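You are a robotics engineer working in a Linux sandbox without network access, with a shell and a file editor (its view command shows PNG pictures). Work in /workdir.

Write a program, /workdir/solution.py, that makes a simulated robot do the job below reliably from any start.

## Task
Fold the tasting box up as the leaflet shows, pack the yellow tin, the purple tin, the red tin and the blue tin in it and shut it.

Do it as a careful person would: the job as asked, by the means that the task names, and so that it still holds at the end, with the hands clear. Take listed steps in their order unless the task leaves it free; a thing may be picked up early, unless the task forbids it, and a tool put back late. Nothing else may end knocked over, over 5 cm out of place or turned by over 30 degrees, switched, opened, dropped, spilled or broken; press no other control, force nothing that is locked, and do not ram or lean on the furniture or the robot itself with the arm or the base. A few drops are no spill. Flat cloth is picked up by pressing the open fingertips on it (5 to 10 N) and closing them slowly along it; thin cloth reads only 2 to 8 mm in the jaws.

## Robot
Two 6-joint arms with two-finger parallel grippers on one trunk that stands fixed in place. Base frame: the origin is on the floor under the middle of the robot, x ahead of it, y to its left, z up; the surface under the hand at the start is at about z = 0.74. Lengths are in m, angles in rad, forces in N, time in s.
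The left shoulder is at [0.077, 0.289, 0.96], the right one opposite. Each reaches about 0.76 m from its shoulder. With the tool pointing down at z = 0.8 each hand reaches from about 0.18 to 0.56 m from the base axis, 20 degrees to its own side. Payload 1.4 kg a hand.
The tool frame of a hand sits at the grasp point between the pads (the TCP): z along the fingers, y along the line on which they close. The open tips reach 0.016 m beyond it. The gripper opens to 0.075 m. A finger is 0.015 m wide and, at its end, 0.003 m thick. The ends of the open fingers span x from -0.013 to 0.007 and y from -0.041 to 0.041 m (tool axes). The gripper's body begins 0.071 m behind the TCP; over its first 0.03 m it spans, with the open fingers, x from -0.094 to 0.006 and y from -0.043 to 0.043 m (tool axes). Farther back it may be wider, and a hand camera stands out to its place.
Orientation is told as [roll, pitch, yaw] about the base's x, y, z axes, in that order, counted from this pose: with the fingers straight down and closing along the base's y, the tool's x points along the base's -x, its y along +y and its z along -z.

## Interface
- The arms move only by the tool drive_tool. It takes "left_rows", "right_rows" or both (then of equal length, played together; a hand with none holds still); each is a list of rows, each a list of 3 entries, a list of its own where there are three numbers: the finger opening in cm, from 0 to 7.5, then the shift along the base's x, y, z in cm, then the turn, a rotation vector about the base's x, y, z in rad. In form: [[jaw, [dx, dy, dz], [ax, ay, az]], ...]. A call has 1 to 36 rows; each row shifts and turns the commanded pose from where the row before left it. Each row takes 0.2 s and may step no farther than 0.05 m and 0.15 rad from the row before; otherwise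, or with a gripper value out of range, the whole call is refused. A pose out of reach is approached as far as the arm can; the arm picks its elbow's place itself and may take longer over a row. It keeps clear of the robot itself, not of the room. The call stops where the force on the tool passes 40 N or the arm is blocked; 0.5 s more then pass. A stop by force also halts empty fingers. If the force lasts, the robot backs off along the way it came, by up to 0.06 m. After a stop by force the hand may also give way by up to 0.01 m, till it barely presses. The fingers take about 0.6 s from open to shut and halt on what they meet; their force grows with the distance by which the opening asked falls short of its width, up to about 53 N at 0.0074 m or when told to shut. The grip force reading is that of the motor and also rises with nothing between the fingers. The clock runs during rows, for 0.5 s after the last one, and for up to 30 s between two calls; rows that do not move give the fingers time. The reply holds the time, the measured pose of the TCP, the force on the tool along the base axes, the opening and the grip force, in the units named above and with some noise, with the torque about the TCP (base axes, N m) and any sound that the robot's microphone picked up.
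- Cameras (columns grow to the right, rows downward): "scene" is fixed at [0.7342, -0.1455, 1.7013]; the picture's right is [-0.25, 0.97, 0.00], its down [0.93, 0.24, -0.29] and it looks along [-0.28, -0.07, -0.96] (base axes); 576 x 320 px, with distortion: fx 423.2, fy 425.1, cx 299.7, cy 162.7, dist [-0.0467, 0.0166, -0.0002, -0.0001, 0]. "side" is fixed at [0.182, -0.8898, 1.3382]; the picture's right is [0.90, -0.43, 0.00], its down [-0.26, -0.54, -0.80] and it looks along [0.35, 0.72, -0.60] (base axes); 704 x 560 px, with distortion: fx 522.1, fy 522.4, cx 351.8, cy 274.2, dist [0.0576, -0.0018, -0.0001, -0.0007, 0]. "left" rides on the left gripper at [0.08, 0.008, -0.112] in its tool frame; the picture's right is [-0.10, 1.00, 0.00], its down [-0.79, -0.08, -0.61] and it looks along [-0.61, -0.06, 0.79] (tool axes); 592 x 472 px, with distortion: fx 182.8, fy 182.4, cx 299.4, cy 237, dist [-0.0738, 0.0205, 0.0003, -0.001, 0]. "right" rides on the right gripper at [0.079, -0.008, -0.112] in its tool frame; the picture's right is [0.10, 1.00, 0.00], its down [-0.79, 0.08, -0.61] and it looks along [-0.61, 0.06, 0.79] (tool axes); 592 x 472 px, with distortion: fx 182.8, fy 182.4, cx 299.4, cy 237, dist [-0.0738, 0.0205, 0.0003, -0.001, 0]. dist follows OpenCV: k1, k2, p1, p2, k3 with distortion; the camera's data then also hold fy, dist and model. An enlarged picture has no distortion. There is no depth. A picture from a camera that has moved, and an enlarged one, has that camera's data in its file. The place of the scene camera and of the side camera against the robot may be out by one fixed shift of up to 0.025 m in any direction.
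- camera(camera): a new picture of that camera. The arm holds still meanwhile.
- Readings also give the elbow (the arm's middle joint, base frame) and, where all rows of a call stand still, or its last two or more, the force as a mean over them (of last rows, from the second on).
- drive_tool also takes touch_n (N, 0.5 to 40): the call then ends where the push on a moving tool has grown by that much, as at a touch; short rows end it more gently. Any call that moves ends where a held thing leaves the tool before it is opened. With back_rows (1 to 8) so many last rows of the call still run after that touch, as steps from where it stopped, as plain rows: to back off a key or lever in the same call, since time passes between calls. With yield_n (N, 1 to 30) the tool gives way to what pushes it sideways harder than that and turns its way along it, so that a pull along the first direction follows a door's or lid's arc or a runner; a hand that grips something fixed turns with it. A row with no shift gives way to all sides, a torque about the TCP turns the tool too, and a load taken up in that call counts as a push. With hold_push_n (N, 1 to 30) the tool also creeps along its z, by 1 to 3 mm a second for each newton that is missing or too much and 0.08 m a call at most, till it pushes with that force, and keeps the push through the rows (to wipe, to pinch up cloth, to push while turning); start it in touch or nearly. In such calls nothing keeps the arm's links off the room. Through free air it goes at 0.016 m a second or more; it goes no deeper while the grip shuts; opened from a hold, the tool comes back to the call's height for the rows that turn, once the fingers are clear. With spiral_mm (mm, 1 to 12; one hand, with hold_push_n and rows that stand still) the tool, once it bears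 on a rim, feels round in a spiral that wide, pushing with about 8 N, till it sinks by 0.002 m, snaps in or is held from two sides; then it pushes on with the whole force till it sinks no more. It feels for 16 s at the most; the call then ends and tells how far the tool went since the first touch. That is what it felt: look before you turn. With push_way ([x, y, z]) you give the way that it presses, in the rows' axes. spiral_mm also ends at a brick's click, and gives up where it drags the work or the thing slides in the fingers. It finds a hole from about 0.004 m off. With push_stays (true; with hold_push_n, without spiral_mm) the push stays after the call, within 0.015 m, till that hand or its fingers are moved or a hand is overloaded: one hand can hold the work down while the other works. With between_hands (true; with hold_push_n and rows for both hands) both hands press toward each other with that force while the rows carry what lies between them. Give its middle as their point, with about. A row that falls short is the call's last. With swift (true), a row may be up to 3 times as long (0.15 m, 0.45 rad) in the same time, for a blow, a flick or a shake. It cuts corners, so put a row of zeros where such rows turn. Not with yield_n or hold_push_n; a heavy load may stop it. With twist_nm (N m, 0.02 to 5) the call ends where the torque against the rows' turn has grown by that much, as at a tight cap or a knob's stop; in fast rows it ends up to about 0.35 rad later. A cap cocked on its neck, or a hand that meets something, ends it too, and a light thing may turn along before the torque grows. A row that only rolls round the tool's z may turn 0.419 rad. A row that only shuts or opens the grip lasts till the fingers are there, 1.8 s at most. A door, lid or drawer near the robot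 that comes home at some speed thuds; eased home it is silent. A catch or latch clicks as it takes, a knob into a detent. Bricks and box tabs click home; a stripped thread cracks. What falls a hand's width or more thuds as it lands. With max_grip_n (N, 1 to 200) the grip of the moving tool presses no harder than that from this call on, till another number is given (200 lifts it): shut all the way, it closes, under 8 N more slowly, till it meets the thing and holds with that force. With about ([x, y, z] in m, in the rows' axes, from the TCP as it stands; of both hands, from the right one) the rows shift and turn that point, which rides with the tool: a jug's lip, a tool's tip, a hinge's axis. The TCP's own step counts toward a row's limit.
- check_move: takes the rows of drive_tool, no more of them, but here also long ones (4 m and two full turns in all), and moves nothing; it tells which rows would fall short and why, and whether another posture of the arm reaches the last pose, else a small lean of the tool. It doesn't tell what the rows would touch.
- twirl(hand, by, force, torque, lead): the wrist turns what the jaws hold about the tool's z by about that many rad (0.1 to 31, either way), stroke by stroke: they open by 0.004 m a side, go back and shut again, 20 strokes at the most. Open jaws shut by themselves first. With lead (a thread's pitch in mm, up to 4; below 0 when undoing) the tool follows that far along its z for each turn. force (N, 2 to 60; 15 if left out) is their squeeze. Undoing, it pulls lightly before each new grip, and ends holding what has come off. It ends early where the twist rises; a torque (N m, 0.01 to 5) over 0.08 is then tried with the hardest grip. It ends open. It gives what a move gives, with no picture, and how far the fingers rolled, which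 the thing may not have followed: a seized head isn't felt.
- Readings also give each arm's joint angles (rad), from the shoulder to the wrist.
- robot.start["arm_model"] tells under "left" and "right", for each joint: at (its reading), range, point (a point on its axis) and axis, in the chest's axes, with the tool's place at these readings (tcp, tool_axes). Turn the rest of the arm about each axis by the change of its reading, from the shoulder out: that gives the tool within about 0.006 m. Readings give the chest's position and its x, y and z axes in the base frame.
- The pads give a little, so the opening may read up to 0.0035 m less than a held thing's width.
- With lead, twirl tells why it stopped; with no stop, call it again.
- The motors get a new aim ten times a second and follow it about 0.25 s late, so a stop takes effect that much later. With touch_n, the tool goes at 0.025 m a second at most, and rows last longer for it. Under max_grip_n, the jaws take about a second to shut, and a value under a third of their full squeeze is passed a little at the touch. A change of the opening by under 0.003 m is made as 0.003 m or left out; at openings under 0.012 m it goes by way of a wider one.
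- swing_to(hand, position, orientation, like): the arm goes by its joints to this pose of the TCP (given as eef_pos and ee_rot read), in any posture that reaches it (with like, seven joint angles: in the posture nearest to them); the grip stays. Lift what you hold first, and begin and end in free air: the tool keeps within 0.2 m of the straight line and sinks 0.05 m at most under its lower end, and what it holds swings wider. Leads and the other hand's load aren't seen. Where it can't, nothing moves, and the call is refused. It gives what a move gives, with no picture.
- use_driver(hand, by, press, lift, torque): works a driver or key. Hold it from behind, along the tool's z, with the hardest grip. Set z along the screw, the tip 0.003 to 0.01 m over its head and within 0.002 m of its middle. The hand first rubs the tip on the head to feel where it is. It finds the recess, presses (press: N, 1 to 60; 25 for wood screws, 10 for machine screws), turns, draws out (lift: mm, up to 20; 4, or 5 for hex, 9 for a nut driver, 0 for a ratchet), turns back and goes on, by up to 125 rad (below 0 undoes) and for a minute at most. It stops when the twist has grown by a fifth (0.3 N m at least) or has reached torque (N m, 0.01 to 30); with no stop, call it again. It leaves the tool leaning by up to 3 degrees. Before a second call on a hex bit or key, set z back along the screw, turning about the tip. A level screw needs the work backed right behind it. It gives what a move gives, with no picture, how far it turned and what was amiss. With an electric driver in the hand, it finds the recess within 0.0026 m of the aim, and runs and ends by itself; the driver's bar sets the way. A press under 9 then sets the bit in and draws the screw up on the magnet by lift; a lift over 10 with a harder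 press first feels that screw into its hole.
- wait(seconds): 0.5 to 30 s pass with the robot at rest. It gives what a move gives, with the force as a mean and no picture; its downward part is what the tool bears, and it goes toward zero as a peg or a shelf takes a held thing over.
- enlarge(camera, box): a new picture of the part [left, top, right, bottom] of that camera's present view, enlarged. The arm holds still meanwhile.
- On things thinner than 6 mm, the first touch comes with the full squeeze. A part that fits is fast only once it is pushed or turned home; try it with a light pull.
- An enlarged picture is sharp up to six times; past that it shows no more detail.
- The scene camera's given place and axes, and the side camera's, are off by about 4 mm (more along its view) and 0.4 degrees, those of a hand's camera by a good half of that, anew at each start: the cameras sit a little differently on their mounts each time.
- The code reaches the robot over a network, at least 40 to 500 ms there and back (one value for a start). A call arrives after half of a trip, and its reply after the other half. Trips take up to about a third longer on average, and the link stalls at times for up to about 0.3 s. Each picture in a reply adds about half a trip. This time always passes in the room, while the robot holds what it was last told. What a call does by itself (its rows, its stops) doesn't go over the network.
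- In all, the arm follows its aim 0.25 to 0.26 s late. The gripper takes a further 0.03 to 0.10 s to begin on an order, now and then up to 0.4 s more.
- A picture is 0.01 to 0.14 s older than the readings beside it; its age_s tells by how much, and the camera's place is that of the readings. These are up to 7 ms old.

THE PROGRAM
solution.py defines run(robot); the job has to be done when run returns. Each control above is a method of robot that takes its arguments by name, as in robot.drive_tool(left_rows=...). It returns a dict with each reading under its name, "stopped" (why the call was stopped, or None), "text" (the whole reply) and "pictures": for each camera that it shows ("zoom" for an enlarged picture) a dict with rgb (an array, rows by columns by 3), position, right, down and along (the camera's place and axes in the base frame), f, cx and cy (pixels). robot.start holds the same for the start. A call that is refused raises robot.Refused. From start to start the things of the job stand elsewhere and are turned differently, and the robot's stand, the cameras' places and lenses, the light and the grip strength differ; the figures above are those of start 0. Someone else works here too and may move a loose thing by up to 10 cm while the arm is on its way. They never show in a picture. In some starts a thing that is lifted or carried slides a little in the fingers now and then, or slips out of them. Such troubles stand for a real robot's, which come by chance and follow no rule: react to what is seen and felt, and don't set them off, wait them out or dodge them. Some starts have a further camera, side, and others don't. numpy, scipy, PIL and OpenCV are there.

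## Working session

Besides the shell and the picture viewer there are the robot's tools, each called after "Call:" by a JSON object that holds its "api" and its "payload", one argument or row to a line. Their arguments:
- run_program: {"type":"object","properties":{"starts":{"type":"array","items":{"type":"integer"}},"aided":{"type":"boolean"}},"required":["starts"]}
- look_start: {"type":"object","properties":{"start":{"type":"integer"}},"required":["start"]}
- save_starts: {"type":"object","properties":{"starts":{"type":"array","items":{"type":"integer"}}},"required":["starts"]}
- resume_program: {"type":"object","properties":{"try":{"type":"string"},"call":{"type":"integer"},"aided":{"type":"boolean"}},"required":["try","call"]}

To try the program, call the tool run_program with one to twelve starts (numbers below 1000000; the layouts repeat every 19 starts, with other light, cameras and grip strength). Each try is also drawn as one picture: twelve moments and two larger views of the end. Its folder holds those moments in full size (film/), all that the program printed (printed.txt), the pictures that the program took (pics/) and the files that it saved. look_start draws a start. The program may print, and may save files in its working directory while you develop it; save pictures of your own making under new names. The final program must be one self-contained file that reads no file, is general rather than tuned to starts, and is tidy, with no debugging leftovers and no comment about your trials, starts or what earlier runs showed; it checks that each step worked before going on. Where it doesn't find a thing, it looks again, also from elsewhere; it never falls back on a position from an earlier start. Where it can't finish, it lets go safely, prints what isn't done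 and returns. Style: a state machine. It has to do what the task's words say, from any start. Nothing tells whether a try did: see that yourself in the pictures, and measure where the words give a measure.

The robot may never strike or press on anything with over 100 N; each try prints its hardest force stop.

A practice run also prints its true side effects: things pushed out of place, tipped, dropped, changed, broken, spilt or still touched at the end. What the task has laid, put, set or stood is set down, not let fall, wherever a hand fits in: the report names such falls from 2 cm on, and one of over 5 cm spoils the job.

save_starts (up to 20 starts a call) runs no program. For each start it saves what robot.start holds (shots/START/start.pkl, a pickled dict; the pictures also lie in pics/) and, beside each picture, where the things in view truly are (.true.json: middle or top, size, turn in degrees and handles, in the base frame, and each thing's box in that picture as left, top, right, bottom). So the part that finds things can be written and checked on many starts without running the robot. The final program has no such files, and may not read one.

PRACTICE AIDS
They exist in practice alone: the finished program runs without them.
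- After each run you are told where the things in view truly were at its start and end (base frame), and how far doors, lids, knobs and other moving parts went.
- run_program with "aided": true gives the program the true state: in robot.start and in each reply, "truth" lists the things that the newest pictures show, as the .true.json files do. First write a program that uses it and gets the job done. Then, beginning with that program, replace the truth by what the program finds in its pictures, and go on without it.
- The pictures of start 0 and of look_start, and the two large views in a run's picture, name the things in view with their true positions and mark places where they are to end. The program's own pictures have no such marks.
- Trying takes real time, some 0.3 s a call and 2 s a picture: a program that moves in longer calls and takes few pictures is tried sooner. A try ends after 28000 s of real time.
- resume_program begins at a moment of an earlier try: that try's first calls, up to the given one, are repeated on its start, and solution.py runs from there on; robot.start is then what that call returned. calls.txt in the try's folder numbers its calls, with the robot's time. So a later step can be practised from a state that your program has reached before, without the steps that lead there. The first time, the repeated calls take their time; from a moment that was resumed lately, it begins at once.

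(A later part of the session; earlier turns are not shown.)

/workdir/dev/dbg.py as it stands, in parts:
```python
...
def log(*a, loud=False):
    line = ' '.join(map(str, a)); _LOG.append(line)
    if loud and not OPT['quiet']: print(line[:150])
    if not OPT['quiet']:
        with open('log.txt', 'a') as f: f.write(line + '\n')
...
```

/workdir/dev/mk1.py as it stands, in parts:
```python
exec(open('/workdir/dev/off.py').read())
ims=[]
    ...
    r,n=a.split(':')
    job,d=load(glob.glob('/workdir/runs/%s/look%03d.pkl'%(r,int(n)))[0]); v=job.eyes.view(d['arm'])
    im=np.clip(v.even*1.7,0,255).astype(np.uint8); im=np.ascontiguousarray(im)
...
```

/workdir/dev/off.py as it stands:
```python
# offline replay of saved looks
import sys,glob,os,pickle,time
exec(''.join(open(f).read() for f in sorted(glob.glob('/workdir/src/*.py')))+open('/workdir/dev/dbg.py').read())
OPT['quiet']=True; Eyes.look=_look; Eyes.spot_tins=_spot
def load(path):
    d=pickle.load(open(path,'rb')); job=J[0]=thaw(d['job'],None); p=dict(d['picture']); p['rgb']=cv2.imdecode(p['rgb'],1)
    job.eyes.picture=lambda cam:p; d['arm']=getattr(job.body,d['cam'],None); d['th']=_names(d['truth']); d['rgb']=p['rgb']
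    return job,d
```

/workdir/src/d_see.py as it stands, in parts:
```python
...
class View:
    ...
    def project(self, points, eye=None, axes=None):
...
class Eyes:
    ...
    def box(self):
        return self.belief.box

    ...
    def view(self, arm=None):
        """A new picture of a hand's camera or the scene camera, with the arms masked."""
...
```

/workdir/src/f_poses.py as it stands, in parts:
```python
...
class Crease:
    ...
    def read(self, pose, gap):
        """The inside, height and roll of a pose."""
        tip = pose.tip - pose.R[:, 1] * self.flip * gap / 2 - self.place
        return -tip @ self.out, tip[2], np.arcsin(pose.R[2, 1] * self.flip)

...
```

```bash
cd /workdir && cat src/g_hands.py
```

```text
# ---------------------------------------------------------------- getting about, and moving things

RESTS = {"left": Pose([0.27, 0.3, 0.92], DOWN), "right": Pose([0.3, -0.44, 0.92], DOWN)}
TIN_GRIP, FULL_GRIP, NARROW = 31, 200, 0.058
SLIDING = 0.35


class Hands:
    """Moves that all steps use."""

    def __init__(self, robot):
        self.body = Body(robot)
        self.left, self.right = self.body.arms
        self.eyes, self.table, self.berths, self.held = Eyes(self.body), None, {}, None
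        self.tins = self.eyes.tins

    @property
    def box(self):
        return self.eyes.box

    def expect(self, doubt, angles):
        """These creases should now stand at about these angles (degrees; None for where they were)."""
        for name, angle in angles.items():
            self.eyes.belief.expect(name, self.box.folds[name] / DEG if angle is None else angle, doubt)

    def fold(self, name):
        return self.box.folds[name] / DEG

    def see(self, arm, leeway=0.025):
        """Looks at the box with a hand's camera, or else with the scene camera; it has to be where it was."""
        before = self.box
        if not (self.eyes.look(arm) or self.eyes.look()):
            raise Trouble("the box is not in sight")
        self.eyes.follow_tins()
        shift, yaw = before.distance(self.box)
        if shift > leeway or yaw > 8 * leeway:
            raise Trouble("the box has moved")

    def clearance(self, arm, pose, jaw, above=0.0):
        """The least distance from an arm at a pose to all else, without its parts that are lower than above."""
        balls, other = arm.balls(pose, jaw), self.body.other(arm)
        balls = balls[balls[:, 2] - balls[:, 3] > TABLE + above] if above else balls
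        least = min(gap_between(balls, other.balls(other.aim, other.jaw)), gap_to_tins(balls, self.tins.values()),
                    0.02 * arm.ease(pose, jaw) + 0.015, (balls[:, 2] - balls[:, 3]).min() - TABLE)
        return min(least, self.box.gap(balls), self.table.gap(balls).min()) if self.table else least

    def room(self, arm, poses, jaw):
        """How freely an arm takes some poses, with regard to the robot and the leaflet; ample from 1 on."""
        return min(arm.room(poses, jaw), *(self.table.gap(arm.balls(pose, jaw)).min() / 0.012 for pose in poses))

    def travel(self, arm, aim, jaw=None):
        """Queues the clearest of some ways to aim."""
        jaw = arm.jaw if jaw is None else jaw

        def way(lift):
            stops = [arm.aim] + [arm.eased(pose.shifted(lift * Z)) for pose in (arm.aim, aim) if lift] + [aim]
            return [pose for start, end in zip(stops, stops[1:]) for pose in arm.joint_path(start, end)]

        best = (np.inf, way(0))
        for lift in (0, 0.03, 0.06, 0.1, 0.15):
            if best[0] > lift / 10 and all(arm.margin(arm.eased(pose.shifted(lift * Z))) > 0 for pose in (arm.aim, aim)):
                poses = way(lift)
                cost = lift / 10 + sum(max(0, 1 - self.clearance(arm, pose, jaw) / 0.02) ** 2 for pose in poses[:-1])
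                best = min(best, (cost, poses), key=lambda pair: pair[0])
        arm.follow(best[1], jaw).afloat = True
        return arm

    def hover(self, arm, jaw=None):
        """Takes a hand over its end of the box."""
        self.travel(arm, fingertips(self.box, arm, (130 * arm.side, 0, 118), 13), jaw).go(max_grip_n=FULL_GRIP)

    def rest(self, arm):
        if max(arm.aim.distance(RESTS[arm.name])) > 0.01:
            self.travel(arm, RESTS[arm.name], OPEN).go(max_grip_n=FULL_GRIP)

    @staticmethod
    def land(arm, pose, press, point=TIP * Z):
        arm.to(pose, speed=0.016).to(push=-press * Z, point=point).go()

    @staticmethod
    def lift_off(arm):
        arm.to(push=0).to(arm.aim.back(0.02)).rise(0.06).go()

    def hold_down(self, arm, stage, press):
        pose = fingertips(self.box, arm, *HOLDS[stage])
        self.travel(arm, pose.shifted(0.09 * Z), 0).go(max_grip_n=FULL_GRIP)
        arm.to(pose.shifted(0.009 * Z), speed=0.08).go()
        self.land(arm, pose, press)
        miss = arm.now.tip - arm.aim.tip
        if miss[2] > 0.015:
            raise Trouble("the %s hand met something over the base" % arm.name)
        arm.by(miss * [0.5, 0.5, 0])

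    def let_go(self):
        """Sets down what is held, and takes both hands off the work."""
        for arm in self.body.arms:
            arm.relax()
        if self.held is not None:
            self.set_down()
        for arm in (self.right, self.left):
            try:
                arm.to(jaw=min(OPEN, arm.gap + 0.012), rows=4)
                if self.clearance(arm, arm.aim, arm.jaw) < 0.02:
                    away = np.clip(0.025 - gap_to_trunk(arm.hand(arm.aim, arm.jaw)), 0, 0.02) * X
                    arm.to(arm.eased(arm.aim.back(0.06).shifted(away)), speed=0.06)
                arm.go(max_grip_n=FULL_GRIP)
                self.rest(arm)
            except Trouble:
                arm.relax()

    # ------------------------------------------------------------ tins

    def holds_tin(self):
        return 0.028 < self.left.gap < 0.054 and self.left.grip > 8

    def set_down(self):
        """Takes the tin in the left hand back to where it stood."""
        left, over, self.held = self.left, self.held, None
        try:
            if self.holds_tin():
                left.rise(max(0, over.tip[2] - left.aim.tip[2])).swing(over).by(-0.06 * Z, speed=0.05)
                left.by(-0.012 * Z, speed=0.016).to(push=-3 * Z).go(carrying=True)
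        except Trouble:
            pass
        left.relax()

    def tin_yaw(self, colour, place, lean, jaw):
        """The merit and the yaw of the best hold round a tin at a place."""
        others = [each for name, each in self.tins.items() if name != colour]
        best = (-np.inf, 0.0)
        for yaw in np.array(sorted(range(-110, 111, 10), key=abs)) * DEG:
            pose, cost = tin_hold(self.left, place, yaw, lean), 0.05 * abs(yaw)
            merit = min(1, self.left.ease(pose, jaw), self.left.ease(pose.shifted(0.072 * Z), jaw)) if 1 - cost > best[0] else -np.inf
            if merit - cost > max(best[0], -1):
                balls = self.left.balls(pose, jaw)
                merit = min(merit, (self.table.gap(balls).min() - 0.005) / 0.012, gap_to_tins(balls, others) / 0.012,
                            self.box.gap(balls) / 0.011, ((balls[:, 2] - balls[:, 3]).min() - TABLE) / 0.008)
            best = max(best, (merit - cost, yaw))
        return best

    def plan_carry(self, colour, goal):
        """The merit of the best way to take a tin to a goal, with the hand's lean and its first and last yaw."""
        best = (-np.inf, 0.0, 0.0, 0.0)
        for lean in np.array(sorted(range(-30, 51, 5), key=abs)) * DEG:
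            cost = 0.3 * abs(lean)
            if 1 - cost > best[0]:
                there, last = self.tin_yaw(colour, goal, lean, NARROW)
                if there - cost > best[0]:
                    here, first = self.tin_yaw(colour, self.tins[colour], lean, 0.07)
                    best = max(best, (min(here, there) - cost, lean, first, last))
        return best

    def seek_tins(self, colours):
        """Looks for tins, from one place after another."""
        missing = set(colours)
        for place in (None, (0.3, 0.25), (0.42, 0.16), (0.34, 0.02), (0.24, 0.36), (0.46, 0.3), (0.36, -0.1)):
            if place:
                self.travel(self.left, self.left.eased(Pose([*place, 0.92], DOWN)), OPEN).go(max_grip_n=FULL_GRIP)
            for camera in (None, self.left) if place else (None,):
                missing -= set(self.eyes.spot_tins(self.eyes.view(camera), missing))
                if not missing:
                    return
        raise Trouble("the %s tin is not in sight" % min(missing))

    def pick(self, colour, goal):
        """Takes a tin up; gives the hand's lean, its yaw at the goal, and how much higher it holds the tin than meant."""
        left = self.left
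        for _ in range(4):
            if colour not in self.tins:
                self.seek_tins([colour])
            planned = self.tins[colour]
            merit, lean, first, last = self.plan_carry(colour, goal)
            if merit < -0.6:
                raise Trouble("the %s tin is out of reach" % colour)
            grasp = tin_hold(left, planned, first, lean)
            self.travel(left, grasp.shifted(0.072 * Z), OPEN).to(grasp.shifted(0.04 * Z)).stay(0.4).go(max_grip_n=FULL_GRIP)
            if not self.eyes.spot_tins(self.eyes.view(left), [colour], 0.4):
                del self.tins[colour]
            elif np.linalg.norm(self.tins[colour] - planned) < 0.022:
                grasp = tin_hold(left, self.tins[colour], first, lean)
                left.to(grasp.shifted(0.035 * Z), rows=2).to(grasp, jaw=0.07, speed=0.05).go()
                if (left.now.tip - grasp.tip)[2] < 0.009:
                    left.clamp(TIN_GRIP)
                    if self.holds_tin():
                        self.held = left.aim.shifted(0.072 * Z)
                        del self.tins[colour]
                        return lean, last, (left.now.tip - grasp.tip)[2]
                left.stay(0.6, jaw=OPEN).by(0.04 * Z)
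            left.rise(0.03).go(max_grip_n=FULL_GRIP)
        raise Trouble("the %s tin could not be gripped" % colour)

    def carry(self, colour, goal):
        """Takes a tin to the place that goal gives, high enough to pass over the other tins and the walls."""
        left, packing = self.left, self.box.holds(goal())
        height = 0.048 if max(self.box.folds.values()) < 30 * DEG else 0.072
        lean, yaw, higher = self.pick(colour, goal())

        def over(rise):
            return tin_hold(left, goal(), yaw, lean).shifted((higher + rise) * Z)

        left.by(height * Z, speed=0.08).swing(over(height - 0.003))
        for _ in range(3):
            left.stay(0.4).go(carrying=True)
            if packing and self.holds_tin():
                self.see(left, 0.03)
            left.to(over(height - 0.008), rows=2).to(over(0.009), speed=0.05).to(over(0), speed=0.016).to(push=-3 * Z)
            left.go(carrying=True)
            if not self.holds_tin():
                raise Trouble("the %s tin slipped" % colour)
            if (left.now.tip - left.aim.tip)[2] < 0.016:
                self.held, self.tins[colour] = None, goal()
                left.to(push=0, jaw=NARROW, rows=3).by(0.072 * Z, speed=0.07).go(max_grip_n=FULL_GRIP)
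                self.eyes.spot_tins(self.eyes.view(left), [colour], 0.8)
                return
            self.eyes.belief.moved(0.005)
            left.to(push=0).to(over(height - 0.003), speed=0.06)
        left.go(carrying=True)
        raise Trouble("something is in the way of the %s tin" % colour)

    def needed_room(self, stage):
        """Balls over all that the box and the left hand will sweep from a stage on."""
        stages = STAGES[STAGES.index(stage):]
        stops = [self.box] + [self.box.place(*self.berths[each]) for each in stages]
        balls = [self.left.balls(pose, gap) for each, box in zip(stages, stops[1:])
                 for arm, gap, ways in stage_poses(self.body, box, each) if arm is self.left for way in ways for pose in way]
        for start, end in zip(stops, stops[1:]):
            for box in (start.toward(end, share) for share in np.linspace(0, 1, 2 + int(start.distance(end)[0] / 0.02))[1:]):
                outline = box.rims()
                balls += [np.pad(np.vstack([outline, (outline + box.centre) / 2]) * [1, 1, 0] + TABLE * Z, ((0, 0), (0, 1))),
                          self.left.balls(fingertips(box, self.left, (130, 0, 3), 25), 0)]
        return np.vstack(balls)

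    def park(self, colour, needed):
        """Sets a tin down on the table where it is not in the way and can be taken again."""
        places = square_grid(0.2, 0.0125) + [0.41, 0.25, TABLE]
        reach = np.linalg.norm((places - self.left.root)[:, :2], axis=1)
        spare = [self.table.margin(places) - 0.045, self.table.gap(np.pad(places, ((0, 0), (0, 1)))) - 0.065, 0.58 - reach, reach - 0.19,
                 [gap_to_tins(needed, [place]) - 0.024 for place in places],
                 [self.box.gap(np.array([[*place, TIN_RADIUS]])) - 0.02 for place in places]]
        spare += [np.linalg.norm(places - each, axis=1) - 0.075 for name, each in self.tins.items() if name != colour]
        costs = 0.15 * np.linalg.norm(places - self.tins[colour], axis=1) - np.minimum(np.min(spare, axis=0), 0.012) * 4
        best = (-np.inf, None)
        for _ in range(8):
            index = costs.argmin()
            if costs[index] < 0.12 and best[0] < 0.4:
                best = max(best, (self.plan_carry(colour, places[index])[0], index))
                costs[np.linalg.norm(places - places[index], axis=1) < 0.03] = np.inf
        if best[0] < -0.6:
            return False
        self.carry(colour, lambda: places[best[1]])
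        return True

    def clear_tins(self, stage):
        """Parks the tins that are in the way of a stage or the later ones."""
        for _ in range(8):
            if len(self.tins) < len(TINS):
                self.seek_tins(set(TINS) - set(self.tins))
            needed = self.needed_room(stage)
            gaps = sorted((gap_to_tins(needed, [place]), colour) for colour, place in self.tins.items())
            if gaps[0][0] > 0.008:
                return
            self.rest(self.right)
            if not any(self.park(colour, needed) for gap, colour in gaps if gap <= 0.008):
                break
        raise Trouble("there is no room for the tins")

    # ------------------------------------------------------------ the box as a whole

    def drag_track(self, arm, goal, spots):
        """The merit and the poses of the best fingertip track along which a hand can draw the box to a goal."""
        boxes, best = [self.box.toward(goal, share) for share in np.linspace(0, 1, 9)], (-np.inf, None)
        for rank, (u, v, lean) in enumerate((u, v, lean) for v in (0, -45) for lean in (10, 25, 40) for u in spots):
            track = [Pose.of_tip(box.at(u, v, 3), leaning(boxes[4], arm, lean)) for box in boxes]
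            merit = min(1, arm.room([track[0].shifted(0.05 * Z)] + track[::4]), self.clearance(arm, track[0], 0, 0.015) / 0.01,
                        self.table.margin(np.array([track[0].tip, track[-1].tip])).min() / 0.02) - 0.02 * rank
            best = max(best, (merit, track), key=lambda pair: pair[0])
        return best

    def drag(self, goal):
        """Draws the box over the table under the fingertips of both hands, or of the right one where the left falls short."""
        left, right, press = self.left, self.right, 8
        self.travel(left, RESTS["left"].shifted(-0.08 * Y), 0).go(max_grip_n=FULL_GRIP)
        tracks = {right: self.drag_track(right, goal, (-170, -115, -230, -45))[1]}
        self.travel(right, tracks[right][0].shifted(0.07 * Z), 0).go(max_grip_n=FULL_GRIP)
        merit, track = self.drag_track(left, goal, (115, 150, 50) if self.fold("inner wall") < 5 else (115, 50))
        if merit > 0.1:
            tracks[left] = track
            self.travel(left, track[0].shifted(0.07 * Z)).go()
        else:
            goal = goal.place(*goal.centre[:2], self.box.yaw)
            tracks[right] = self.drag_track(right, goal, (-45, -115, 0))[1]
        for arm, track in tracks.items():
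            arm.to(track[0].shifted(0.07 * Z)).to(track[0].shifted(0.01 * Z), speed=0.08)
        self.body.go()
        for arm, track in tracks.items():
            arm.to(track[0], speed=0.016).to(push=-press * Z)
        self.body.go()
        rows = int(max(track[0].distance(track[1])[0] for track in tracks.values()) / 0.012) + 1
        for arm, track in tracks.items():
            miss, way = (arm.now.tip - track[0].tip) * [1, 1, 0], track[-1].tip - track[-2].tip
            pull = SLIDING * press * way / (np.linalg.norm(way) + 0.5 * MM)
            for pose in track[1:]:
                arm.to(pose.shifted(miss), push=pull - press * Z, rows=rows, speed=np.inf)
        self.eyes.belief.moved(0.008, 3 * DEG, (*goal.centre[:2], goal.yaw))
        self.body.go()
        for _ in range(2):
            for arm in tracks:
                arm.to(push=arm.push + arm.shortfall(2) * [1, 1, 0], rows=3)
            self.body.go()
        for arm in tracks:
            arm.to(arm.now, push=-2 * Z, rows=3).to(push=0).rise(0.1)
        self.body.go()
        self.see(left if left in tracks else right, np.inf)

    def make_room(self, stage):
        """Brings the box to its berth for a stage, with the tins out of the way."""
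        for attempt in range(5):
            self.clear_tins(stage)
            goal = self.box.place(*self.berths[stage])
            (shift, yaw), ease = self.box.distance(goal), stage_ease(self.body, self.table, self.box, stage)
            enough = min(0.6, stage_ease(self.body, self.table, goal, stage) - 0.2) - 0.15 * attempt
            if shift < 0.005 and yaw < 1.5 * DEG or ease > enough and shift < 0.016 + 0.003 * attempt and yaw < (4 + attempt) * DEG:
                return
            self.drag(goal)
        raise Trouble("the box could not be brought within reach")
```

```bash
cd /workdir && awk '/== tuck_in/,0' runs/068_start1/log.txt | sed -E 's/ F [-0-9,]+//g' | cut -c1-190 | head -70; ls runs/068_start1 | tr '\n' ' ' | cut -c1-900
```

```text
== tuck_in t731.7
 735 tuck_in L g59.8/0 at 133,3,99 P 0,0,0 off -0,3,-7
  look64 l q0.84 0.389 0.100 83 err 9 -5 -1 l=67~2/36 rbe=84~0/89 lbe=84~0/89 lw=86~1/81
TROUBLE shut t735 ['shut', 'tuck_in', 'see']: the box has moved
 738 let_go R g74.9/0 at -120,-7,118 P 0,0,0 off 1,-1,-4
 741 rest<let_go R g74.9/0 at -545,21,165 P 0,0,0 off 2,-1,1
 743 let_go L g71.6/0 at 99,2,101 P 0,0,0 off -1,2,-2
 745 rest<let_go L g74.5/0 at 182,142,163 P 0,0,0 off -1,-1,-1
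  look65 s q0.81 0.390 0.098 84 err 10 -8 -0 bw=85~1/44 l=82~3/? t=100~19/? rw=85~21/86 lw=103~16/?
  look66 l q0.52 0.387 0.100 83 err 7 -6 -1 t=98~8/? rw=53~2/86 lw=97~19/?
  look67 r q0.74 0.394 0.093 84 err 14 -13 0 t=98~25/? lw=47~3/?
== shut t744.9 cpu 21
 750 hold_front L g30.2/0 at 80,5,77 P 0,0,0 off 2,5,-1
  look68 l q0.60 0.393 0.098 84 err 13 -8 -0 t=82~2/?
 755 hold_front L g9.0/36 at 76,3,39 P 0,0,0 off -2,3,-0
 756 hold_front L g9.0/36 at 76,4,39 P 0,0,-10 off -0,1,0
 759 slide L g8.6/39 at 77,4,40 P 0,0,-1 off 1,1,1
 760 slide L g8.6/39 at 76,5,40 P 0,0,-10 off -0,1,1
 762 watch_lid R g74.9/0 at -280,-0,231 P 0,0,0 off 0,-0,1
  look69 r q0.62 0.390 0.078 82 err 10 -5 -1 t=82~2/52
 769 press_front L g25.9/12 at 73,2,34 P -2,-0,-25 off -2,2,-4
== raise_back t769.0
 773 raise_back R g0.0/43 at -155,2,12 P 0,0,0 off 0,2,2
 775 land<raise_back R g0.0/43 at -148,2,4 P 0,0,-2 off -0,2,4
 776 raise_back L g26.3/14 at 70,3,34 P -4,-0,-25 off -5,3,-5 R g0.0/43 at -122,-0,5 P 2,0,-1 off -0,-0,4
 778 raise_back L g26.3/14 at 70,3,34 P -6,-0,-25 off -5,3,-5 R g0.0/42 at -111,-1,20 P 2,0,1 off 6,-1,7
 780 raise_back L g26.3/16 at 70,3,34 P -7,-0,-25 off -5,3,-5 R g0.0/43 at -102,1,32 P 4,0,1 off 7,1,5
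 782 raise_back L g26.3/16 at 70,3,34 P -9,-0,-25 off -5,3,-5 R g0.0/43 at -90,2,40 P 6,0,0 off 7,2,3
 783 raise_back L g26.3/16 at 70,3,34 P -10,-0,-25 off -5,3,-5 R g0.0/43 at -81,2,44 P 7,0,0 off 4,2,5
 787 raise_back L g26.3/17 at 70,3,34 P -10,-0,-25 off -5,3,-5 R g0.0/44 at -81,2,45 P 7,0,0 off 4,2,6
 788 raise_back L g26.3/16 at 71,3,34 P -5,-0,-25 off -5,3,-5 R g0.0/43 at -95,1,38 P 2,0,0 off 5,1,1
 790 raise_back L g26.3/16 at 70,3,34 P -3,-0,-25 off -5,3,-5 R g0.0/43 at -118,-1,31 P 0,0,0 off 2,-1,1
 791 raise_back R g0.0/43 at -160,2,43 P 0,0,0 off 0,2,-2
== bring_lid_over t790.8
 792 bring_lid_over R g69.8/0 at -146,0,77 P 0,0,0 off 1,0,1
 794 bring_lid_over L g26.3/16 at 70,3,34 P -4,-0,-25 off -5,3,-5 R g69.8/0 at -98,1,68 P 0,0,0 off 1,1,4
 796 bring_lid_over L g26.3/17 at 70,3,34 P -5,-0,-25 off -5,3,-5 R g69.8/0 at -91,2,70 P 2,0,0 off 1,2,2
 797 bring_lid_over L g26.3/16 at 70,3,34 P -7,-0,-25 off -5,3,-5 R g69.8/0 at -78,1,76 P 4,0,0 off 5,1,5
 798 bring_lid_over L g26.3/16 at 70,3,33 P -9,-0,-25 off -5,3,-5 R g69.8/0 at -64,2,75 P 6,0,-0 off 5,2,4
 800 bring_lid_over L g25.6/12 at 72,3,33 P -10,-0,-25 off -3,3,-6 R g69.8/0 at -55,2,82 P 7,0,-1 off 5,2,17
 801 bring_lid_over L g25.9/14 at 74,4,25 P -10,-0,-25 off -1,4,-14 R g70.6/4 at -41,2,100 P 7,0,-2 off 14,2,41
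 803 bring_lid_over L g26.3/18 at 76,3,23 P -2,-0,-25 off 0,3,-15 R g70.6/3 at -42,0,99 P 2,0,-2 off 17,0,39
== tuck_in t802.8
   * t805 stopped in row 8 (left hand): the held thing left the tool; the commanded pose is now the measured one
     stop l cmd-read [ 6.318  0.421 10.35 ] [-0.041 -0.012  0.009] F [ 0.   0.1 -0.3] gap 0.0234 0.0
 807 tuck_in L g60.5/0 at 133,1,102 P 0,0,0 off -0,1,-3
  look70 l q0.83 0.395 0.096 82 err 10 -10 -1 l=68~2/41 lw=46~3/80
TROUBLE shut t807 ['shut', 'tuck_in']: the lid did not come over
 811 let_go R g74.9/0 at -107,1,113 P 0,0,0 off -1,0,-6
   regain r [ 1.051 -0.516 -2.553] [ 0.451 -0.616 -0.353] [-0.001 -0.007 -0.003] False t814
 814 rest<let_go R g74.9/0 at -545,19,164 P 0,0,0 off -1,-1,-0
 816 let_go L g72.4/0 at 113,3,104 P 0,0,0 off 1,-0,-0
   regain l [3.093 1.91  1.56 ] [ 1.093 -0.19   0.26 ] [-0.006 -0.002 -0.002] False t819
 819 rest<let_go L g74.9/0 at 185,151,164 P 0,0,0 off -0,-1,0
  look71 s q0.78 0.395 0.101 83 err 10 -9 -0 bw=73~1/46 l=91~3/? t=100~20/? rw=85~21/86 lw=103~17/?
  look72 l q0.84 0.396 0.101 82 err 11 -9 -1 t=116~4/? rw=60~2/86 lw=102~32/?
  look73 r q0.74 0.394 0.094 81 err 9 -16 -2 t=116~4/? lw=48~4/?
END SHUT t819 real 760 cpu 27 looks 73
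calls.txt film film.png log.txt look034.pkl look035.pkl look036.pkl look037.pkl look038.pkl look039.pkl look040.pkl look041.pkl look042.pkl look043.pkl look044.pkl look045.pkl look046.pkl look047.pkl look048.pkl look049.pkl look050.pkl look051.pkl look052.pkl look053.pkl look054.pkl look055.pkl look056.pkl look057.pkl look058.pkl look059.pkl look060.pkl look061.pkl look062.pkl look063.pkl look064.pkl look065.pkl look066.pkl look067.pkl look068.pkl look069.pkl look070.pkl look071.pkl look072.pkl look073.pkl pics printed.txt save_bring_lid_over_0.bin save_bring_lid_over_1.bin save_fold_tuck_0.bin save_fold_wing_0.bin save_fold_wing_1.bin save_front_wall_0.bin save_lid_0.bin save_pack_0.bin save_raise_back_0.bin save_raise_back_1.bin save_raise_lid_0.bin save_seat_tabs_0.bin save_shut_0.bin save_shut_1.bin save_tuck_0.bin save_tuck_in_0.bin save_tuck_in_1.bin save_wings_0.bin solution.py 
```

```bash
cd /workdir && awk '/== tuck t/,/== shut/' runs/068_start1/log.txt | sed -E 's/ F [-0-9,]+//g' | cut -c1-190 | head -40; cat > /tmp/m.py <<'E'
import pickle,cv2,numpy as np,sys
ims=[]
for n in sys.argv[2:]:
    d=pickle.load(open('/workdir/runs/%s/look%03d.pkl'%(sys.argv[1],int(n)),'rb')); im=cv2.imdecode(d['picture']['rgb'],1)[...,::-1]
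    im=cv2.resize(im,(592,int(im.shape[0]*592/im.shape[1]))); im=np.pad(im,((0,472-im.shape[0]),(0,0),(0,0))); cv2.putText(im,n+' '+d['cam']+' '+d['where'],(5,15),0,0.5,(0,0,255)); ims.append(im)
while len(ims)%2: ims.append(ims[0]*0)
cv2.imwrite('/tmp/m.png',np.vstack([np.hstack(ims[i:i+2]) for i in range(0,len(ims),2)]))
E
cp /tmp/m.py dev/m.py; python3 dev/m.py 068_start1 63 64 69 70
```

```text
== tuck t665.5 cpu 15
 673 press_front L g25.9/12 at 75,3,31 P -2,-0,-25 off -0,3,-8
== fold_tuck t672.6
 679 fold_tuck R g60.1/0 at -297,43,149 P 0,0,0 off 2,0,2
  look61 r q0.34 0.388 0.068 83 err 10 -6 0 wt=90~0/95
  look62 s q0.92 0.387 0.071 83 err 9 -3 -0 
 685 fold_tuck R g2.2/34 at -257,3,129 P 0,0,0 off 1,3,-2
 692 fold_tuck R g2.2/35 at -265,2,76 P 0,0,0 off 1,2,2
 695 fold_tuck R g40.0/0 at -239,34,196 P 0,0,0 off 0,2,-2
 698 watch_lid R g74.9/0 at -280,2,230 P 0,0,0 off -0,2,-0
  look63 r q0.88 0.388 0.070 83 err 9 -3 -1 bw=18~2/? l=19~2/? t=51~1/52
== shut t698.0 cpu 17
```

View /tmp/m.png

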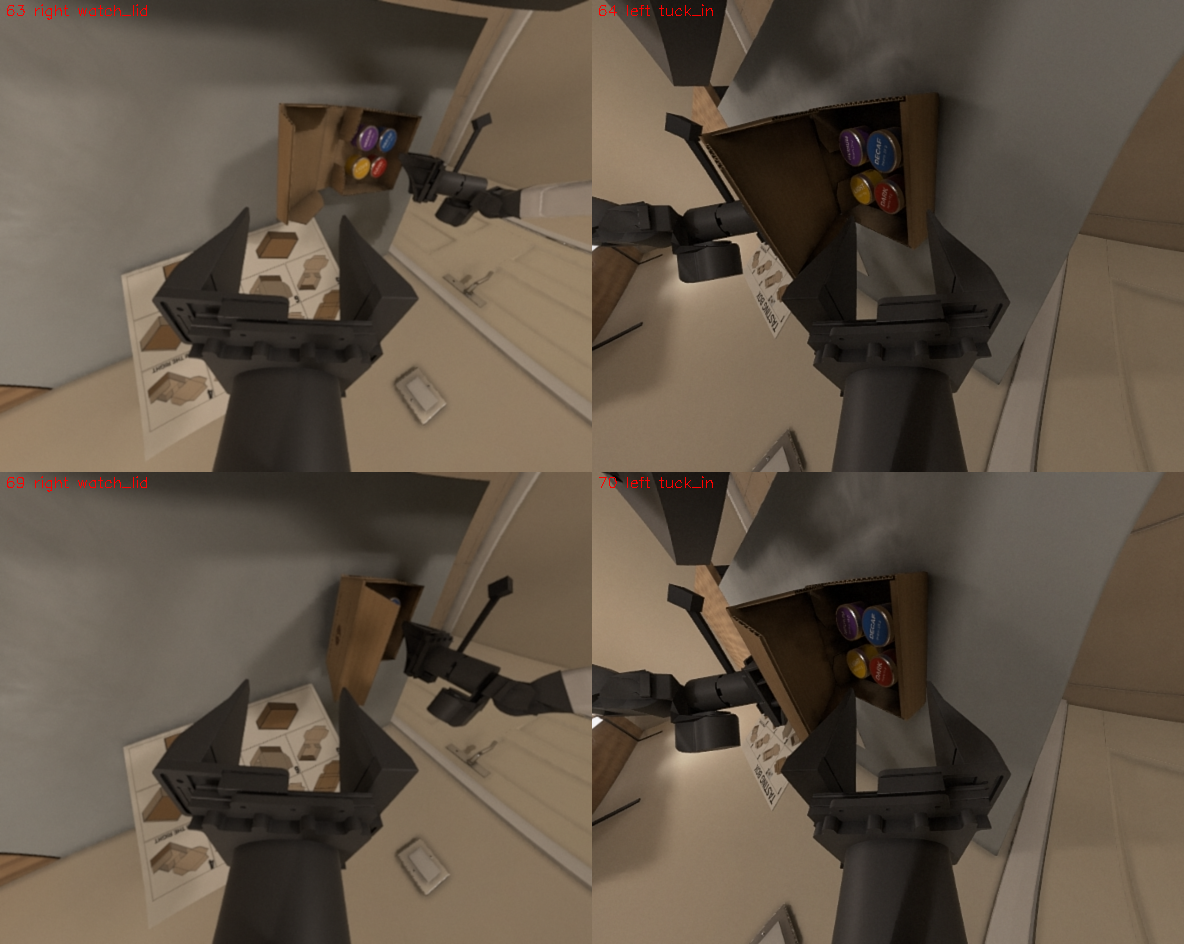

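```bash
cd /workdir && cat src/f_poses.py | sed -n 1,178p
```

```text
# ---------------------------------------------------------------- poses of the hands

LEVEL = -2.5 * DEG
FLAPS = {"right side": (0, 81.5, 50, 1), "left side": (0, -81.5, 50, -1), "inner wall": (138.5, 10, 48, 1),
         "tuck": (-284.5, 0, 42.8, -1)}
PUSHING_GAP = 0.055


def crease_moment(angle):
    """N m that a crease as wide as the box needs to bend to this angle for the first time."""
    return 0.35 * min(angle, 7 * DEG + 0.42 * angle)


def leaning(box, arm, lean):
    """Axes of a hand that closes along the box and leans toward its own end of it by lean (degrees)."""
    return tool_axes(box.u, -np.cos(lean * DEG) * Z - np.sin(lean * DEG) * arm.side * box.u)


def fingertips(box, arm, place, lean):
    """The pose of such a hand with the middle of its tips at a place (mm) of the box."""
    return Pose.of_tip(box.at(*place), leaning(box, arm, lean))


def astride(box, inner, lean, gap):
    """The pose of the left hand over the front wall, open by gap, with its inner fingertip at (u, z); all in mm."""
    R = tool_axes(box.u, -np.cos(lean * DEG) * Z - np.sin(lean * DEG) * box.u)
    return Pose.of_tip(box.at(inner[0], 0, inner[1]) + R[:, 1] * gap * MM / 2, R)


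class Crease:
    """A crease that lies on the table, as a hand straddles it: one finger inside it, the other beyond its flap."""

    def __init__(self, box, name):
        u, v, length, self.flip = FLAPS[name]
        self.box, self.place, self.length = box, box.at(u, v), length * MM
        self.out = PANEL[name].out[0] * box.u + PANEL[name].out[1] * box.v

    def pose(self, inside, height, roll, gap):
        """The inner fingertip stands inside the crease by inside; roll lifts the outer finger."""
        R = turn(roll * np.cross(self.out, Z)) @ tool_axes(self.flip * self.out)
        return Pose.of_tip(self.place - inside * self.out + height * Z + R[:, 1] * self.flip * gap / 2, R)

    def read(self, pose, gap):
        """The inside, height and roll of a pose."""
        tip = pose.tip - pose.R[:, 1] * self.flip * gap / 2 - self.place
        return -tip @ self.out, tip[2], np.arcsin(pose.R[2, 1] * self.flip)

    def finger(self, gap, share=1.0):
        """The inner fingertip in tool axes, or a point that share of the way from the middle to it."""
        return np.array([0, -self.flip * share * gap / 2, TIP])

    def pushing(self, inside, over):
        """The pose of the right hand with its outer fingertip that far inside a side's crease and over its middle."""
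        R = tool_axes(self.flip * self.out, np.sin(25 * DEG) * self.box.u - np.cos(25 * DEG) * Z)
        outer = self.place - 0.015 * self.box.u - inside * self.out + (over + CARD / 2) * Z
        return Pose.of_tip(outer - R[:, 1] * self.flip * PUSHING_GAP / 2, R)

    def reached(self, pose):
        """The inside and over of such a pose."""
        tip = pose.p + pose.R @ self.finger(PUSHING_GAP, -1) - self.place
        return np.array([-tip @ self.out, tip[2] - CARD / 2])

    @staticmethod
    def face(radius, angle):
        """The inside and over of a point on the flap's outer face."""
        return np.array([-radius * np.cos(angle) - CARD / 2 * np.sin(angle), radius * np.sin(angle) - CARD / 2 * np.cos(angle)])


def flap_hold(box, name, angle, flip, lean):
    """The pose of a hand that pinches an ear or a wing at this angle by its rim; it leans toward the flap's end by lean."""
    panel = PANEL[name]
    up, (F, t) = PANEL[panel.parent].out, box.folded({name: angle}).frames()[name]
    out, high = (0.033 - 0.018 * np.tan(lean), 0.007) if "ear" in name else (0.030, 0.028)
    return Pose.of_tip(F @ (panel.crease + out * panel.out + high * up) + t, F @ tool_axes(flip * Z, -up - np.tan(lean) * panel.out))


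def tuck_hold(box):
    """The pose of the right hand as it pinches the tuck from the side."""
    (F, t), panel = box.frames()["tuck"], PANEL["tuck"]
    return Pose.of_tip(F @ (panel.crease + 0.018 * panel.out) + t, F @ tool_axes(Z, -panel.out - Y))


def corner_hold(box, opened, tuck):
    """The left hand astride the tuck's crease, a fingertip on either face, when the lid is open by opened; and its gap."""
    box = box.folded({"lid": np.pi - box.folds["back wall"] - opened, "tuck": tuck})
    upper, lower = box.point("lid", -258.5, 0, 0), box.point("tuck", -310.5, 0, 0)
    closing = unit(lower - upper)
    return Pose.of_tip((upper + lower) / 2, tool_axes(closing, np.cross(box.v, closing))), np.linalg.norm(lower - upper)


def tin_hold(arm, place, yaw, lean):
    """The pose of a hand round a tin; yaw counts from the arm's plane, and the hand leans back toward the arm."""
    ahead = heading(np.arctan2(*(place - arm.root)[1::-1]) + yaw)
    R = tool_axes(np.cross(Z, ahead), np.sin(lean) * ahead - np.cos(lean) * Z)
    return Pose.of_tip(place + 0.02 * Z + 0.009 * R[:, 2], R)


def gap_to_tins(balls, places):
    least = np.inf
    for place in places:
        beside = np.maximum(np.linalg.norm(balls[:, :2] - place[:2], axis=1) - TIN_RADIUS, 0)
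        least = min(least, (np.hypot(beside, np.maximum(balls[:, 2] - place[2] - TIN_HEIGHT, 0)) - balls[:, 3]).min())
    return least


# ---------------------------------------------------------------- where the box has to lie

STAGES = ("right side", "left side", "back ears", "front ears", "front wall")
WORK, LID_WORK = (0.355, -0.07, 86 * DEG), (0.385, 0.08, 82 * DEG)
HOLDS = {"right side": ((27, 0, 3), 42), "left side": ((27, 45, 3), 42), "back ears": ((55, 40, 3), 35),
         "front ears": ((-32, 15, 3), 20), "front wall": ((-30, 15, 3), 20)}


def stage_poses(body, box, stage):
    """What a stage asks of the arms: (arm, gap, ways), where any one way, a list of poses, will do."""
    left, right = body.arms
    if stage == "lid":
        tuck, raised = Crease(box, "tuck"), box.folded({"back wall": 15 * DEG, "lid": 38 * DEG, "tuck": 15 * DEG})
        under = [fingertips(box, right, (u, 0, z), lean) for u, z, lean in ((-342, 0, 42), (-342, 65, 40), (-148, 0, 58))]
        bent = box.folded({"back wall": 4 * DEG, "lid": 27 * DEG, "tuck": 104 * DEG})
        needs = [(right, OPEN, [[tuck.pose(0.019, CARD, roll, OPEN) for roll in (LEVEL, 38 * DEG)]]), (right, 0, [under]),
                 (right, 0.01, [[tuck_hold(raised), tuck_hold(bent)]]), (left, 0, [[astride(box, (63, 39), 0, 30)]])]
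        return needs + [(right, 0.04, [[flap_hold(raised, name, angle * DEG, flip, lean * DEG) for angle in (first, 80, 150)]
                                       for first, lean in ((0, 12), (30, 12), (30, 0)) for flip in (1, -1)]) for name in WINGS]
    worker, holder = (left, right) if stage.startswith("front") else (right, left)
    needs = [(holder, 0, [[fingertips(box, holder, *HOLDS[stage])]])]
    if stage.endswith("side"):
        crease = Crease(box, stage)
        return needs + [(right, OPEN, [[crease.pose(0.019, CARD, roll, OPEN) for roll in (LEVEL, 23 * DEG)]]),
                        (right, PUSHING_GAP, [[crease.pushing(-0.06, 0), crease.pushing(-0.06, 0.05), crease.pushing(0.03, 0.015)]])]
    if stage.endswith("ears"):
        box = box.folded({"left side": 86 * DEG, "right side": 86 * DEG})
        for hand in ("left", "right"):
            name = "%s %s" % (hand, stage[:-1])
            needs.append((worker, 0.02, [[flap_hold(box, name, angle * DEG, flip, lean * DEG) for angle in (15, 80, 147)]
                                         for flip in (1, -1) for lean in (0, 15)]))
        return needs
    sweep = [astride(box, *step) for step in (((198, 1), 36, 0), ((150, 36), 48, 0), ((66, 89), 55, 50), ((52, 23), 0, 36))]
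    inner = [Crease(box, "inner wall").pose(0.021, CARD, roll, OPEN) for roll in (LEVEL, 38 * DEG)]
    return needs + [(left, 0.03, [sweep]), (right, OPEN, [inner])]


def stage_ease(body, table, box, stage):
    """How well the box lies for a stage: within reach, borne by the table and clear of the leaflet; ample from 1 on."""
    raised = {"right side": (), "left side": STAGES[:1], "lid": STAGES[:2] + FRONT}.get(stage, STAGES[:2])
    box = Box(*box.centre[:2], box.yaw, dict.fromkeys(raised, 90 * DEG))
    borne = table.margin(box.at(0, 62 if stage == "right side" else 42)) / 0.02
    least = min(1.3, borne, table.gap(np.pad(box.rims(), ((0, 0), (0, 1)))).min() / 0.012)
    for arm, gap, ways in stage_poses(body, box, stage):
        best = -np.inf
        for way in ways:
            if best < least:
                best = max(best, min(min(arm.ease(pose, gap), table.gap(arm.balls(pose, gap)).min() / 0.012) for pose in way))
        least = min(least, best)
    return least


def plan_berths(body, table):
    """For each stage the place of the box; it stays where it is from stage to stage as far as that serves."""
    boxes = [Box(x, y, yaw * DEG) for x in np.arange(0.315, 0.39, 0.01) for y in np.arange(-0.115, -0.03, 0.015)
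             for yaw in (82, 86, 90, 94)]
    merits = np.array([[stage_ease(body, table, box, stage) for box in boxes] for stage in STAGES])
    places = np.array([[*box.centre[:2], 0.2 * box.yaw] for box in boxes])
    apart = np.linalg.norm(places[:, None] - places, axis=2)
    costs = (1.3 - merits) ** 2 + 2 * np.linalg.norm(places - np.multiply(WORK, [1, 1, 0.2]), axis=1)
    moves = 0.7 * (apart > 0) + 3 * apart
    for index in range(len(STAGES) - 2, -1, -1):
        costs[index] += (costs[index + 1] + moves).min(axis=1)
    chosen, berths = costs[0].argmin(), {}
    for stage, cost in zip(STAGES, costs):
        chosen = (cost + moves[chosen]).argmin()
        berths[stage] = (*boxes[chosen].centre[:2], boxes[chosen].yaw)
    places = [(x, y, yaw * DEG) for x in np.arange(0.355, 0.41, 0.0125) for y in (0.05, 0.075, 0.1, 0.125) for yaw in (78, 82, 86)]
    berths["lid"] = max(places, key=lambda place: min(0.8, stage_ease(body, table, Box(*place), "lid"))
                        - 4 * np.linalg.norm(np.subtract(place, LID_WORK) * [1, 1, 0.2]))
    return berths
```

```bash
cd /workdir && cat > dev/ve.py <<'E'
import re,sys,glob,collections
T=collections.defaultdict(list); B=collections.defaultdict(list)
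for run in sys.argv[1:]:
  for f in sorted(glob.glob('/workdir/runs/%s*/log.txt'%run)):
    st=''; last=''; trouble=False
    for l in open(f):
        if l.startswith('=='): st=l.split()[1]
        m=re.match(r' *\d+ (\S+)',l)
        if m: last=m[1].split('<')[-1]
        if l.startswith('  look'):
            cam=l.split()[1]
            for k,b,s,t in re.findall(r'(\w+)=(-?\d+)~(\d+)/(-?\d+)',l):
                if abs(int(b)-int(t))>4: T[(re.sub(r'^[lr](?=s|fe|be|w$|t$)','x',k),last,cam)].append('%s/%s'%(b,t))
for k,v in sorted(T.items()): print(*k,len(v),' '.join(v[:12]))
E
python3 dev/ve.py 066 068
```

```text
bw let_go s 4 82/21 96/43 85/44 73/46
bw tuck_in l 1 86/48
iw fold_tuck r 5 90/84 97/86 96/85 90/85 99/85
iw front_wall l 4 90/85 90/84 90/97 90/99
iw lift_flap r 4 5/0 7/1 17/12 6/-0
iw watch_lid r 1 90/96
l fold_wing r 5 35/22 32/19 44/38 33/21 27/18
l shut l 7 90/95 90/95 89/95 90/95 89/95 90/95 90/95
l tuck_in l 5 69/31 68/63 69/38 67/36 68/41
t fold_wing r 7 3/-2 3/-3 2/-3 9/-2 6/-3 15/-3 5/-2
t let_go s 1 25/20
t tuck_in l 1 52/42
t watch_lid r 2 26/21 82/52
wt fold_tuck r 9 90/95 90/95 90/95 90/95 82/95 85/95 90/95 79/95 90/95
wt front_wall l 3 90/95 90/82 90/80
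xbe fold_ear l 3 80/85 80/85 80/85
xbe let_go s 1 10/0
xbe raise_side r 9 37/-40 1/-35 0/-42 -0/-39 -35/-40 37/-39 1/-41 1/-40 0/-39
xbe tuck_in l 13 84/90 84/90 84/90 85/90 85/90 85/90 84/89 84/89 84/90 84/90 84/90 84/89
xfe ears r 1 97/84
xfe fold_ear r 1 73/84
xfe let_go s 2 16/0 18/-39
xfe raise_side r 14 -33/-40 -28/-42 -30/-39 -23/-14 -53/-39 -23/-10 -27/-11 -48/-40 -24/-14 -32/-41 -23/-11 -21/-12
xs fold_ear l 7 91/86 87/92 91/86 92/86 91/86 92/86 92/86
xs fold_ear r 1 91/86
xs lift_flap r 2 84/90 83/90
xs raise_side r 9 128/92 121/90 132/93 128/92 133/93 130/92 124/93 124/92 127/93
xw fold_wing r 1 85/90
xw let_go l 3 48/89 53/86 60/86
xw let_go s 1 80/89
xw tuck_in l 2 86/81 46/80
```

```bash
cd /workdir && cat src/e_room.py && grep -n "look.*rs=1[23][0-9]\|look.*ls=1[23][0-9]" runs/066*/log.txt | cut -c1-150 | head -4; grep -n "look.* s q" runs/066*/log.txt | cut -c1-170 | grep -v look1\ | head -30
```

```text
# ---------------------------------------------------------------- the table

class Table:
    """The table's near and left edges and the leaflet that stands on it, as views of the flat blank show them."""

    STEP = 5 * MM
    XS, YS = np.arange(0.1, 0.9, STEP), np.arange(-0.65, 0.62, STEP)
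    GRID = np.stack(np.meshgrid(XS, YS, [TABLE], indexing="ij"), -1)[:, :, 0]

    def __init__(self, views, box, tins):
        blank = np.isfinite(box.hit(box.centre + Z, self.GRID.reshape(-1, 3))).reshape(self.GRID.shape[:2])
        covered = cv2.dilate(blank.astype(np.uint8), np.ones((5, 5))) > 0
        for place in tins:
            covered |= np.linalg.norm(self.GRID - place, axis=2) < 0.045
        pixels = [view.project(self.GRID) for view in views]
        shown = np.array([view.shows(each) & ~covered for view, each in zip(views, pixels)])
        grey = np.array([sample(view.warmth, each) < 0.075 for view, each in zip(views, pixels)])
        self.near = self.edge(self.XS, grey, shown & (self.YS > -0.45) & (self.YS < 0.25), 0.15, box.centre[0] - 0.05)
        across = shown & ((self.XS > self.near + 0.02) & (self.XS < 0.65))[:, None]
        outermost = max(place[1] for place in tins) + TIN_RADIUS
        self.left = -self.edge(-self.YS[::-1], grey.swapaxes(1, 2)[:, ::-1], across.swapaxes(1, 2)[:, ::-1], -0.6, -outermost, -outermost)
        self.leaflet, self.behind = self.find_leaflet(sample(views[0].light, pixels[0]), grey[0], shown[0])

    @staticmethod
    def edge(places, grey, shown, first, last, otherwise=None):
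        """The place between first and last where the table's grey begins."""
        both = shown[:, 8:] & shown[:, :-8]
        steps = np.sum(both * (grey[:, 8:] * 1.0 - grey[:, :-8]), axis=(0, 2)) / (both.sum(axis=(0, 2)) + 15)
        steps = np.convolve(steps, np.ones(7) / 7, "same") * ((places[4:-4] > first) & (places[4:-4] < last))
        return places[4 + steps.argmax()] if steps.max() > 0.3 else otherwise or first

    def find_leaflet(self, light, grey, shown):
        """The middle of the leaflet's foot, which is a bright step beyond the table's grey, and the way behind it."""
        table = shown & grey & (light < np.median(light[shown & grey]) + 0.45)
        steps = np.zeros(light.shape, np.float32)
        steps[2:-2] = np.clip(light[4:] - light[:-4], 0, 0.35) / 0.35 * (table[:-4] & shown[4:])
        steps = cv2.GaussianBlur(steps, (0, 0), 1)
        middles = self.GRID[(self.XS > 0.42) & (self.XS < 0.8)][:, (self.YS > -0.42) & (self.YS < 0.03)].reshape(-1, 1, 3)
        best = (0.2, np.array([0.9, 0, TABLE]), X)
        for yaw in np.arange(-30, 31, 1.5) * DEG:
            line = middles + np.outer(np.linspace(-0.21, 0.21, 29), heading(yaw + np.pi / 2))
            scores = sample(steps, (line - self.GRID[0, 0])[..., 1::-1] / self.STEP).mean(axis=1) * (1.5 - middles[:, 0, 0])
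            if scores.max() > best[0]:
                best = (scores.max(), middles[scores.argmax(), 0], heading(yaw))
        return best[1:]

    def margin(self, points):
        """How far each point lies inside the edges."""
        return np.minimum(points[..., 0] - self.near, self.left - points[..., 1])

    def gap(self, balls):
        """The distance of each ball from the leaflet, which leans back from its foot."""
        behind, beside, over = ((balls[..., :3] - self.leaflet) @ np.array([self.behind, np.cross(Z, self.behind), Z]).T).T
        outside = np.array([np.sin(LEAFLET_LEAN) * over - np.cos(LEAFLET_LEAN) * behind, np.abs(beside) - 0.22, over - 0.27]).T
        return np.linalg.norm(np.maximum(outside, 0), axis=-1) + np.minimum(outside.max(axis=-1), 0) - balls[..., 3]


LEAFLET_LEAN = 22 * DEG
runs/066_start1/log.txt:77:  look16 r q0.92 0.362 -0.082 90 err 12 -5 -0 rs=128~1/92 rfe=-33~34/-40 rbe=37~3/-40
runs/066_start14/log.txt:70:  look15 r q0.88 0.353 -0.082 81 err 4 -2 -0 rs=121~1/90 rfe=-31~34/-35 rbe=1~1/-35
runs/066_start16/log.txt:160:  look28 r q0.92 0.360 -0.069 92 err 8 -1 0 rs=132~1/93 rfe=-28~42/-42 rbe=0~1/-42
runs/066_start2/log.txt:83:  look15 r q0.87 0.347 -0.114 88 err 8 -2 1 rs=128~1/92 rfe=-53~4/-39 rbe=-0~1/-39
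runs/066_start1/log.txt:9:  look4 s q0.99 0.325 -0.222 84 err 5 -7 -0 
runs/066_start1/log.txt:226:  look40 s q0.99 0.349 -0.093 83 err 8 -7 -0 fw=5~10/? wt=-3~24/1 iw=2~12/1
runs/066_start1/log.txt:360:  look67 s q0.89 0.391 0.070 83 err 10 -6 -0 bw=19~7/? l=17~7/20 t=25~3/20 rw=2~8/? lw=4~8/?
runs/066_start1/log.txt:447:  look82 s q0.83 0.410 0.173 82 err 12 -7 -1 bw=82~1/21 l=86~3/? t=97~21/? rw=90~19/89 lw=100~19/?
runs/066_start14/log.txt:9:  look4 s q0.99 0.312 -0.067 79 err 1 -6 -0 
runs/066_start16/log.txt:9:  look4 s q0.81 0.269 0.008 106 err 4 1 1 
runs/066_start16/log.txt:121:  look21 s q0.99 0.350 -0.066 94 err 6 1 -0 rs=-6~5/? rfe=16~12/0 rbe=10~10/0
runs/066_start16/log.txt:240:  look41 s q0.99 0.362 -0.071 92 err 6 1 1 rfe=1~2/5 lfe=96~4/?
runs/066_start16/log.txt:432:  look77 s q0.87 0.411 0.127 85 err 6 2 0 bw=96~1/43 l=79~1/? t=73~2/? rw=80~1/89 lw=85~19/?
runs/066_start17/log.txt:10:  look4 s q1.00 0.482 -0.184 53 err -10 -1 1 
runs/066_start2/log.txt:9:  look4 s q0.93 0.264 -0.114 78 err 4 -2 -0 
runs/066_start2/log.txt:200:  look33 s q0.95 0.329 -0.091 83 err 6 -1 0 rfe=18~6/-39 lfe=70~9/?
runs/066_start2/log.txt:322:  look56 s q0.90 0.336 -0.098 82 err 5 1 -0 
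runs/066_start2/log.txt:352:  look69 s q0.90 0.336 -0.099 82 err 5 0 -0 
runs/066_start3/log.txt:10:  look4 s q0.99 0.311 -0.117 117 err 2 2 -0 
runs/066_start5/log.txt:9:  look4 s q0.97 0.282 -0.151 109 err -5 -3 -0 
runs/066_start5/log.txt:242:  look43 s q0.78 0.362 -0.090 88 err -2 -4 -0 
runs/066_start6/log.txt:10:  look4 s q0.97 0.489 -0.194 84 err -2 -2 0 
runs/066_start8/log.txt:10:  look4 s q0.99 0.495 -0.230 74 err -1 -7 -0 
runs/066_start8/log.txt:201:  look36 s q0.96 0.389 -0.059 84 err 1 -5 -0 fw=-2~10/-0 wt=5~25/1 iw=2~20/-0
runs/066_start9/log.txt:9:  look4 s q0.98 0.389 -0.227 98 err -8 -1 0 
```

```bash
cd /workdir && cat > dev/w1.py <<'E'
exec(open('/workdir/dev/off.py').read())
rows=[]
for a in sys.argv[1:]:
    r,n=a.split(':'); job,d=load('/workdir/runs/%s/look%03d.pkl'%(r,int(n)))
    v=job.eyes.view(d['arm']); im=np.ascontiguousarray(d['rgb'][...,::-1]); im=np.clip(im*1.5,0,255).astype(np.uint8)
    w=cv2.applyColorMap(np.clip(v.warmth/0.5*255,0,255).astype(np.uint8),cv2.COLORMAP_JET); w[v.blocked>0]//=3
    c=v.project(job.box.centre).astype(int); h=110 if d['arm'] is None else 170
    cut=lambda im:cv2.resize(cv2.getRectSubPix(im,(2*h,2*h),(float(c[0]),float(c[1]))),(400,400))
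    rows.append(np.vstack([cut(im),cut(w)]))
cv2.imwrite('/tmp/m.png',np.hstack(rows))
E
python3 dev/w1.py 066_start1:16 066_start1:82 066_start2:33 068_start1:64
```

```text
(no output)
```

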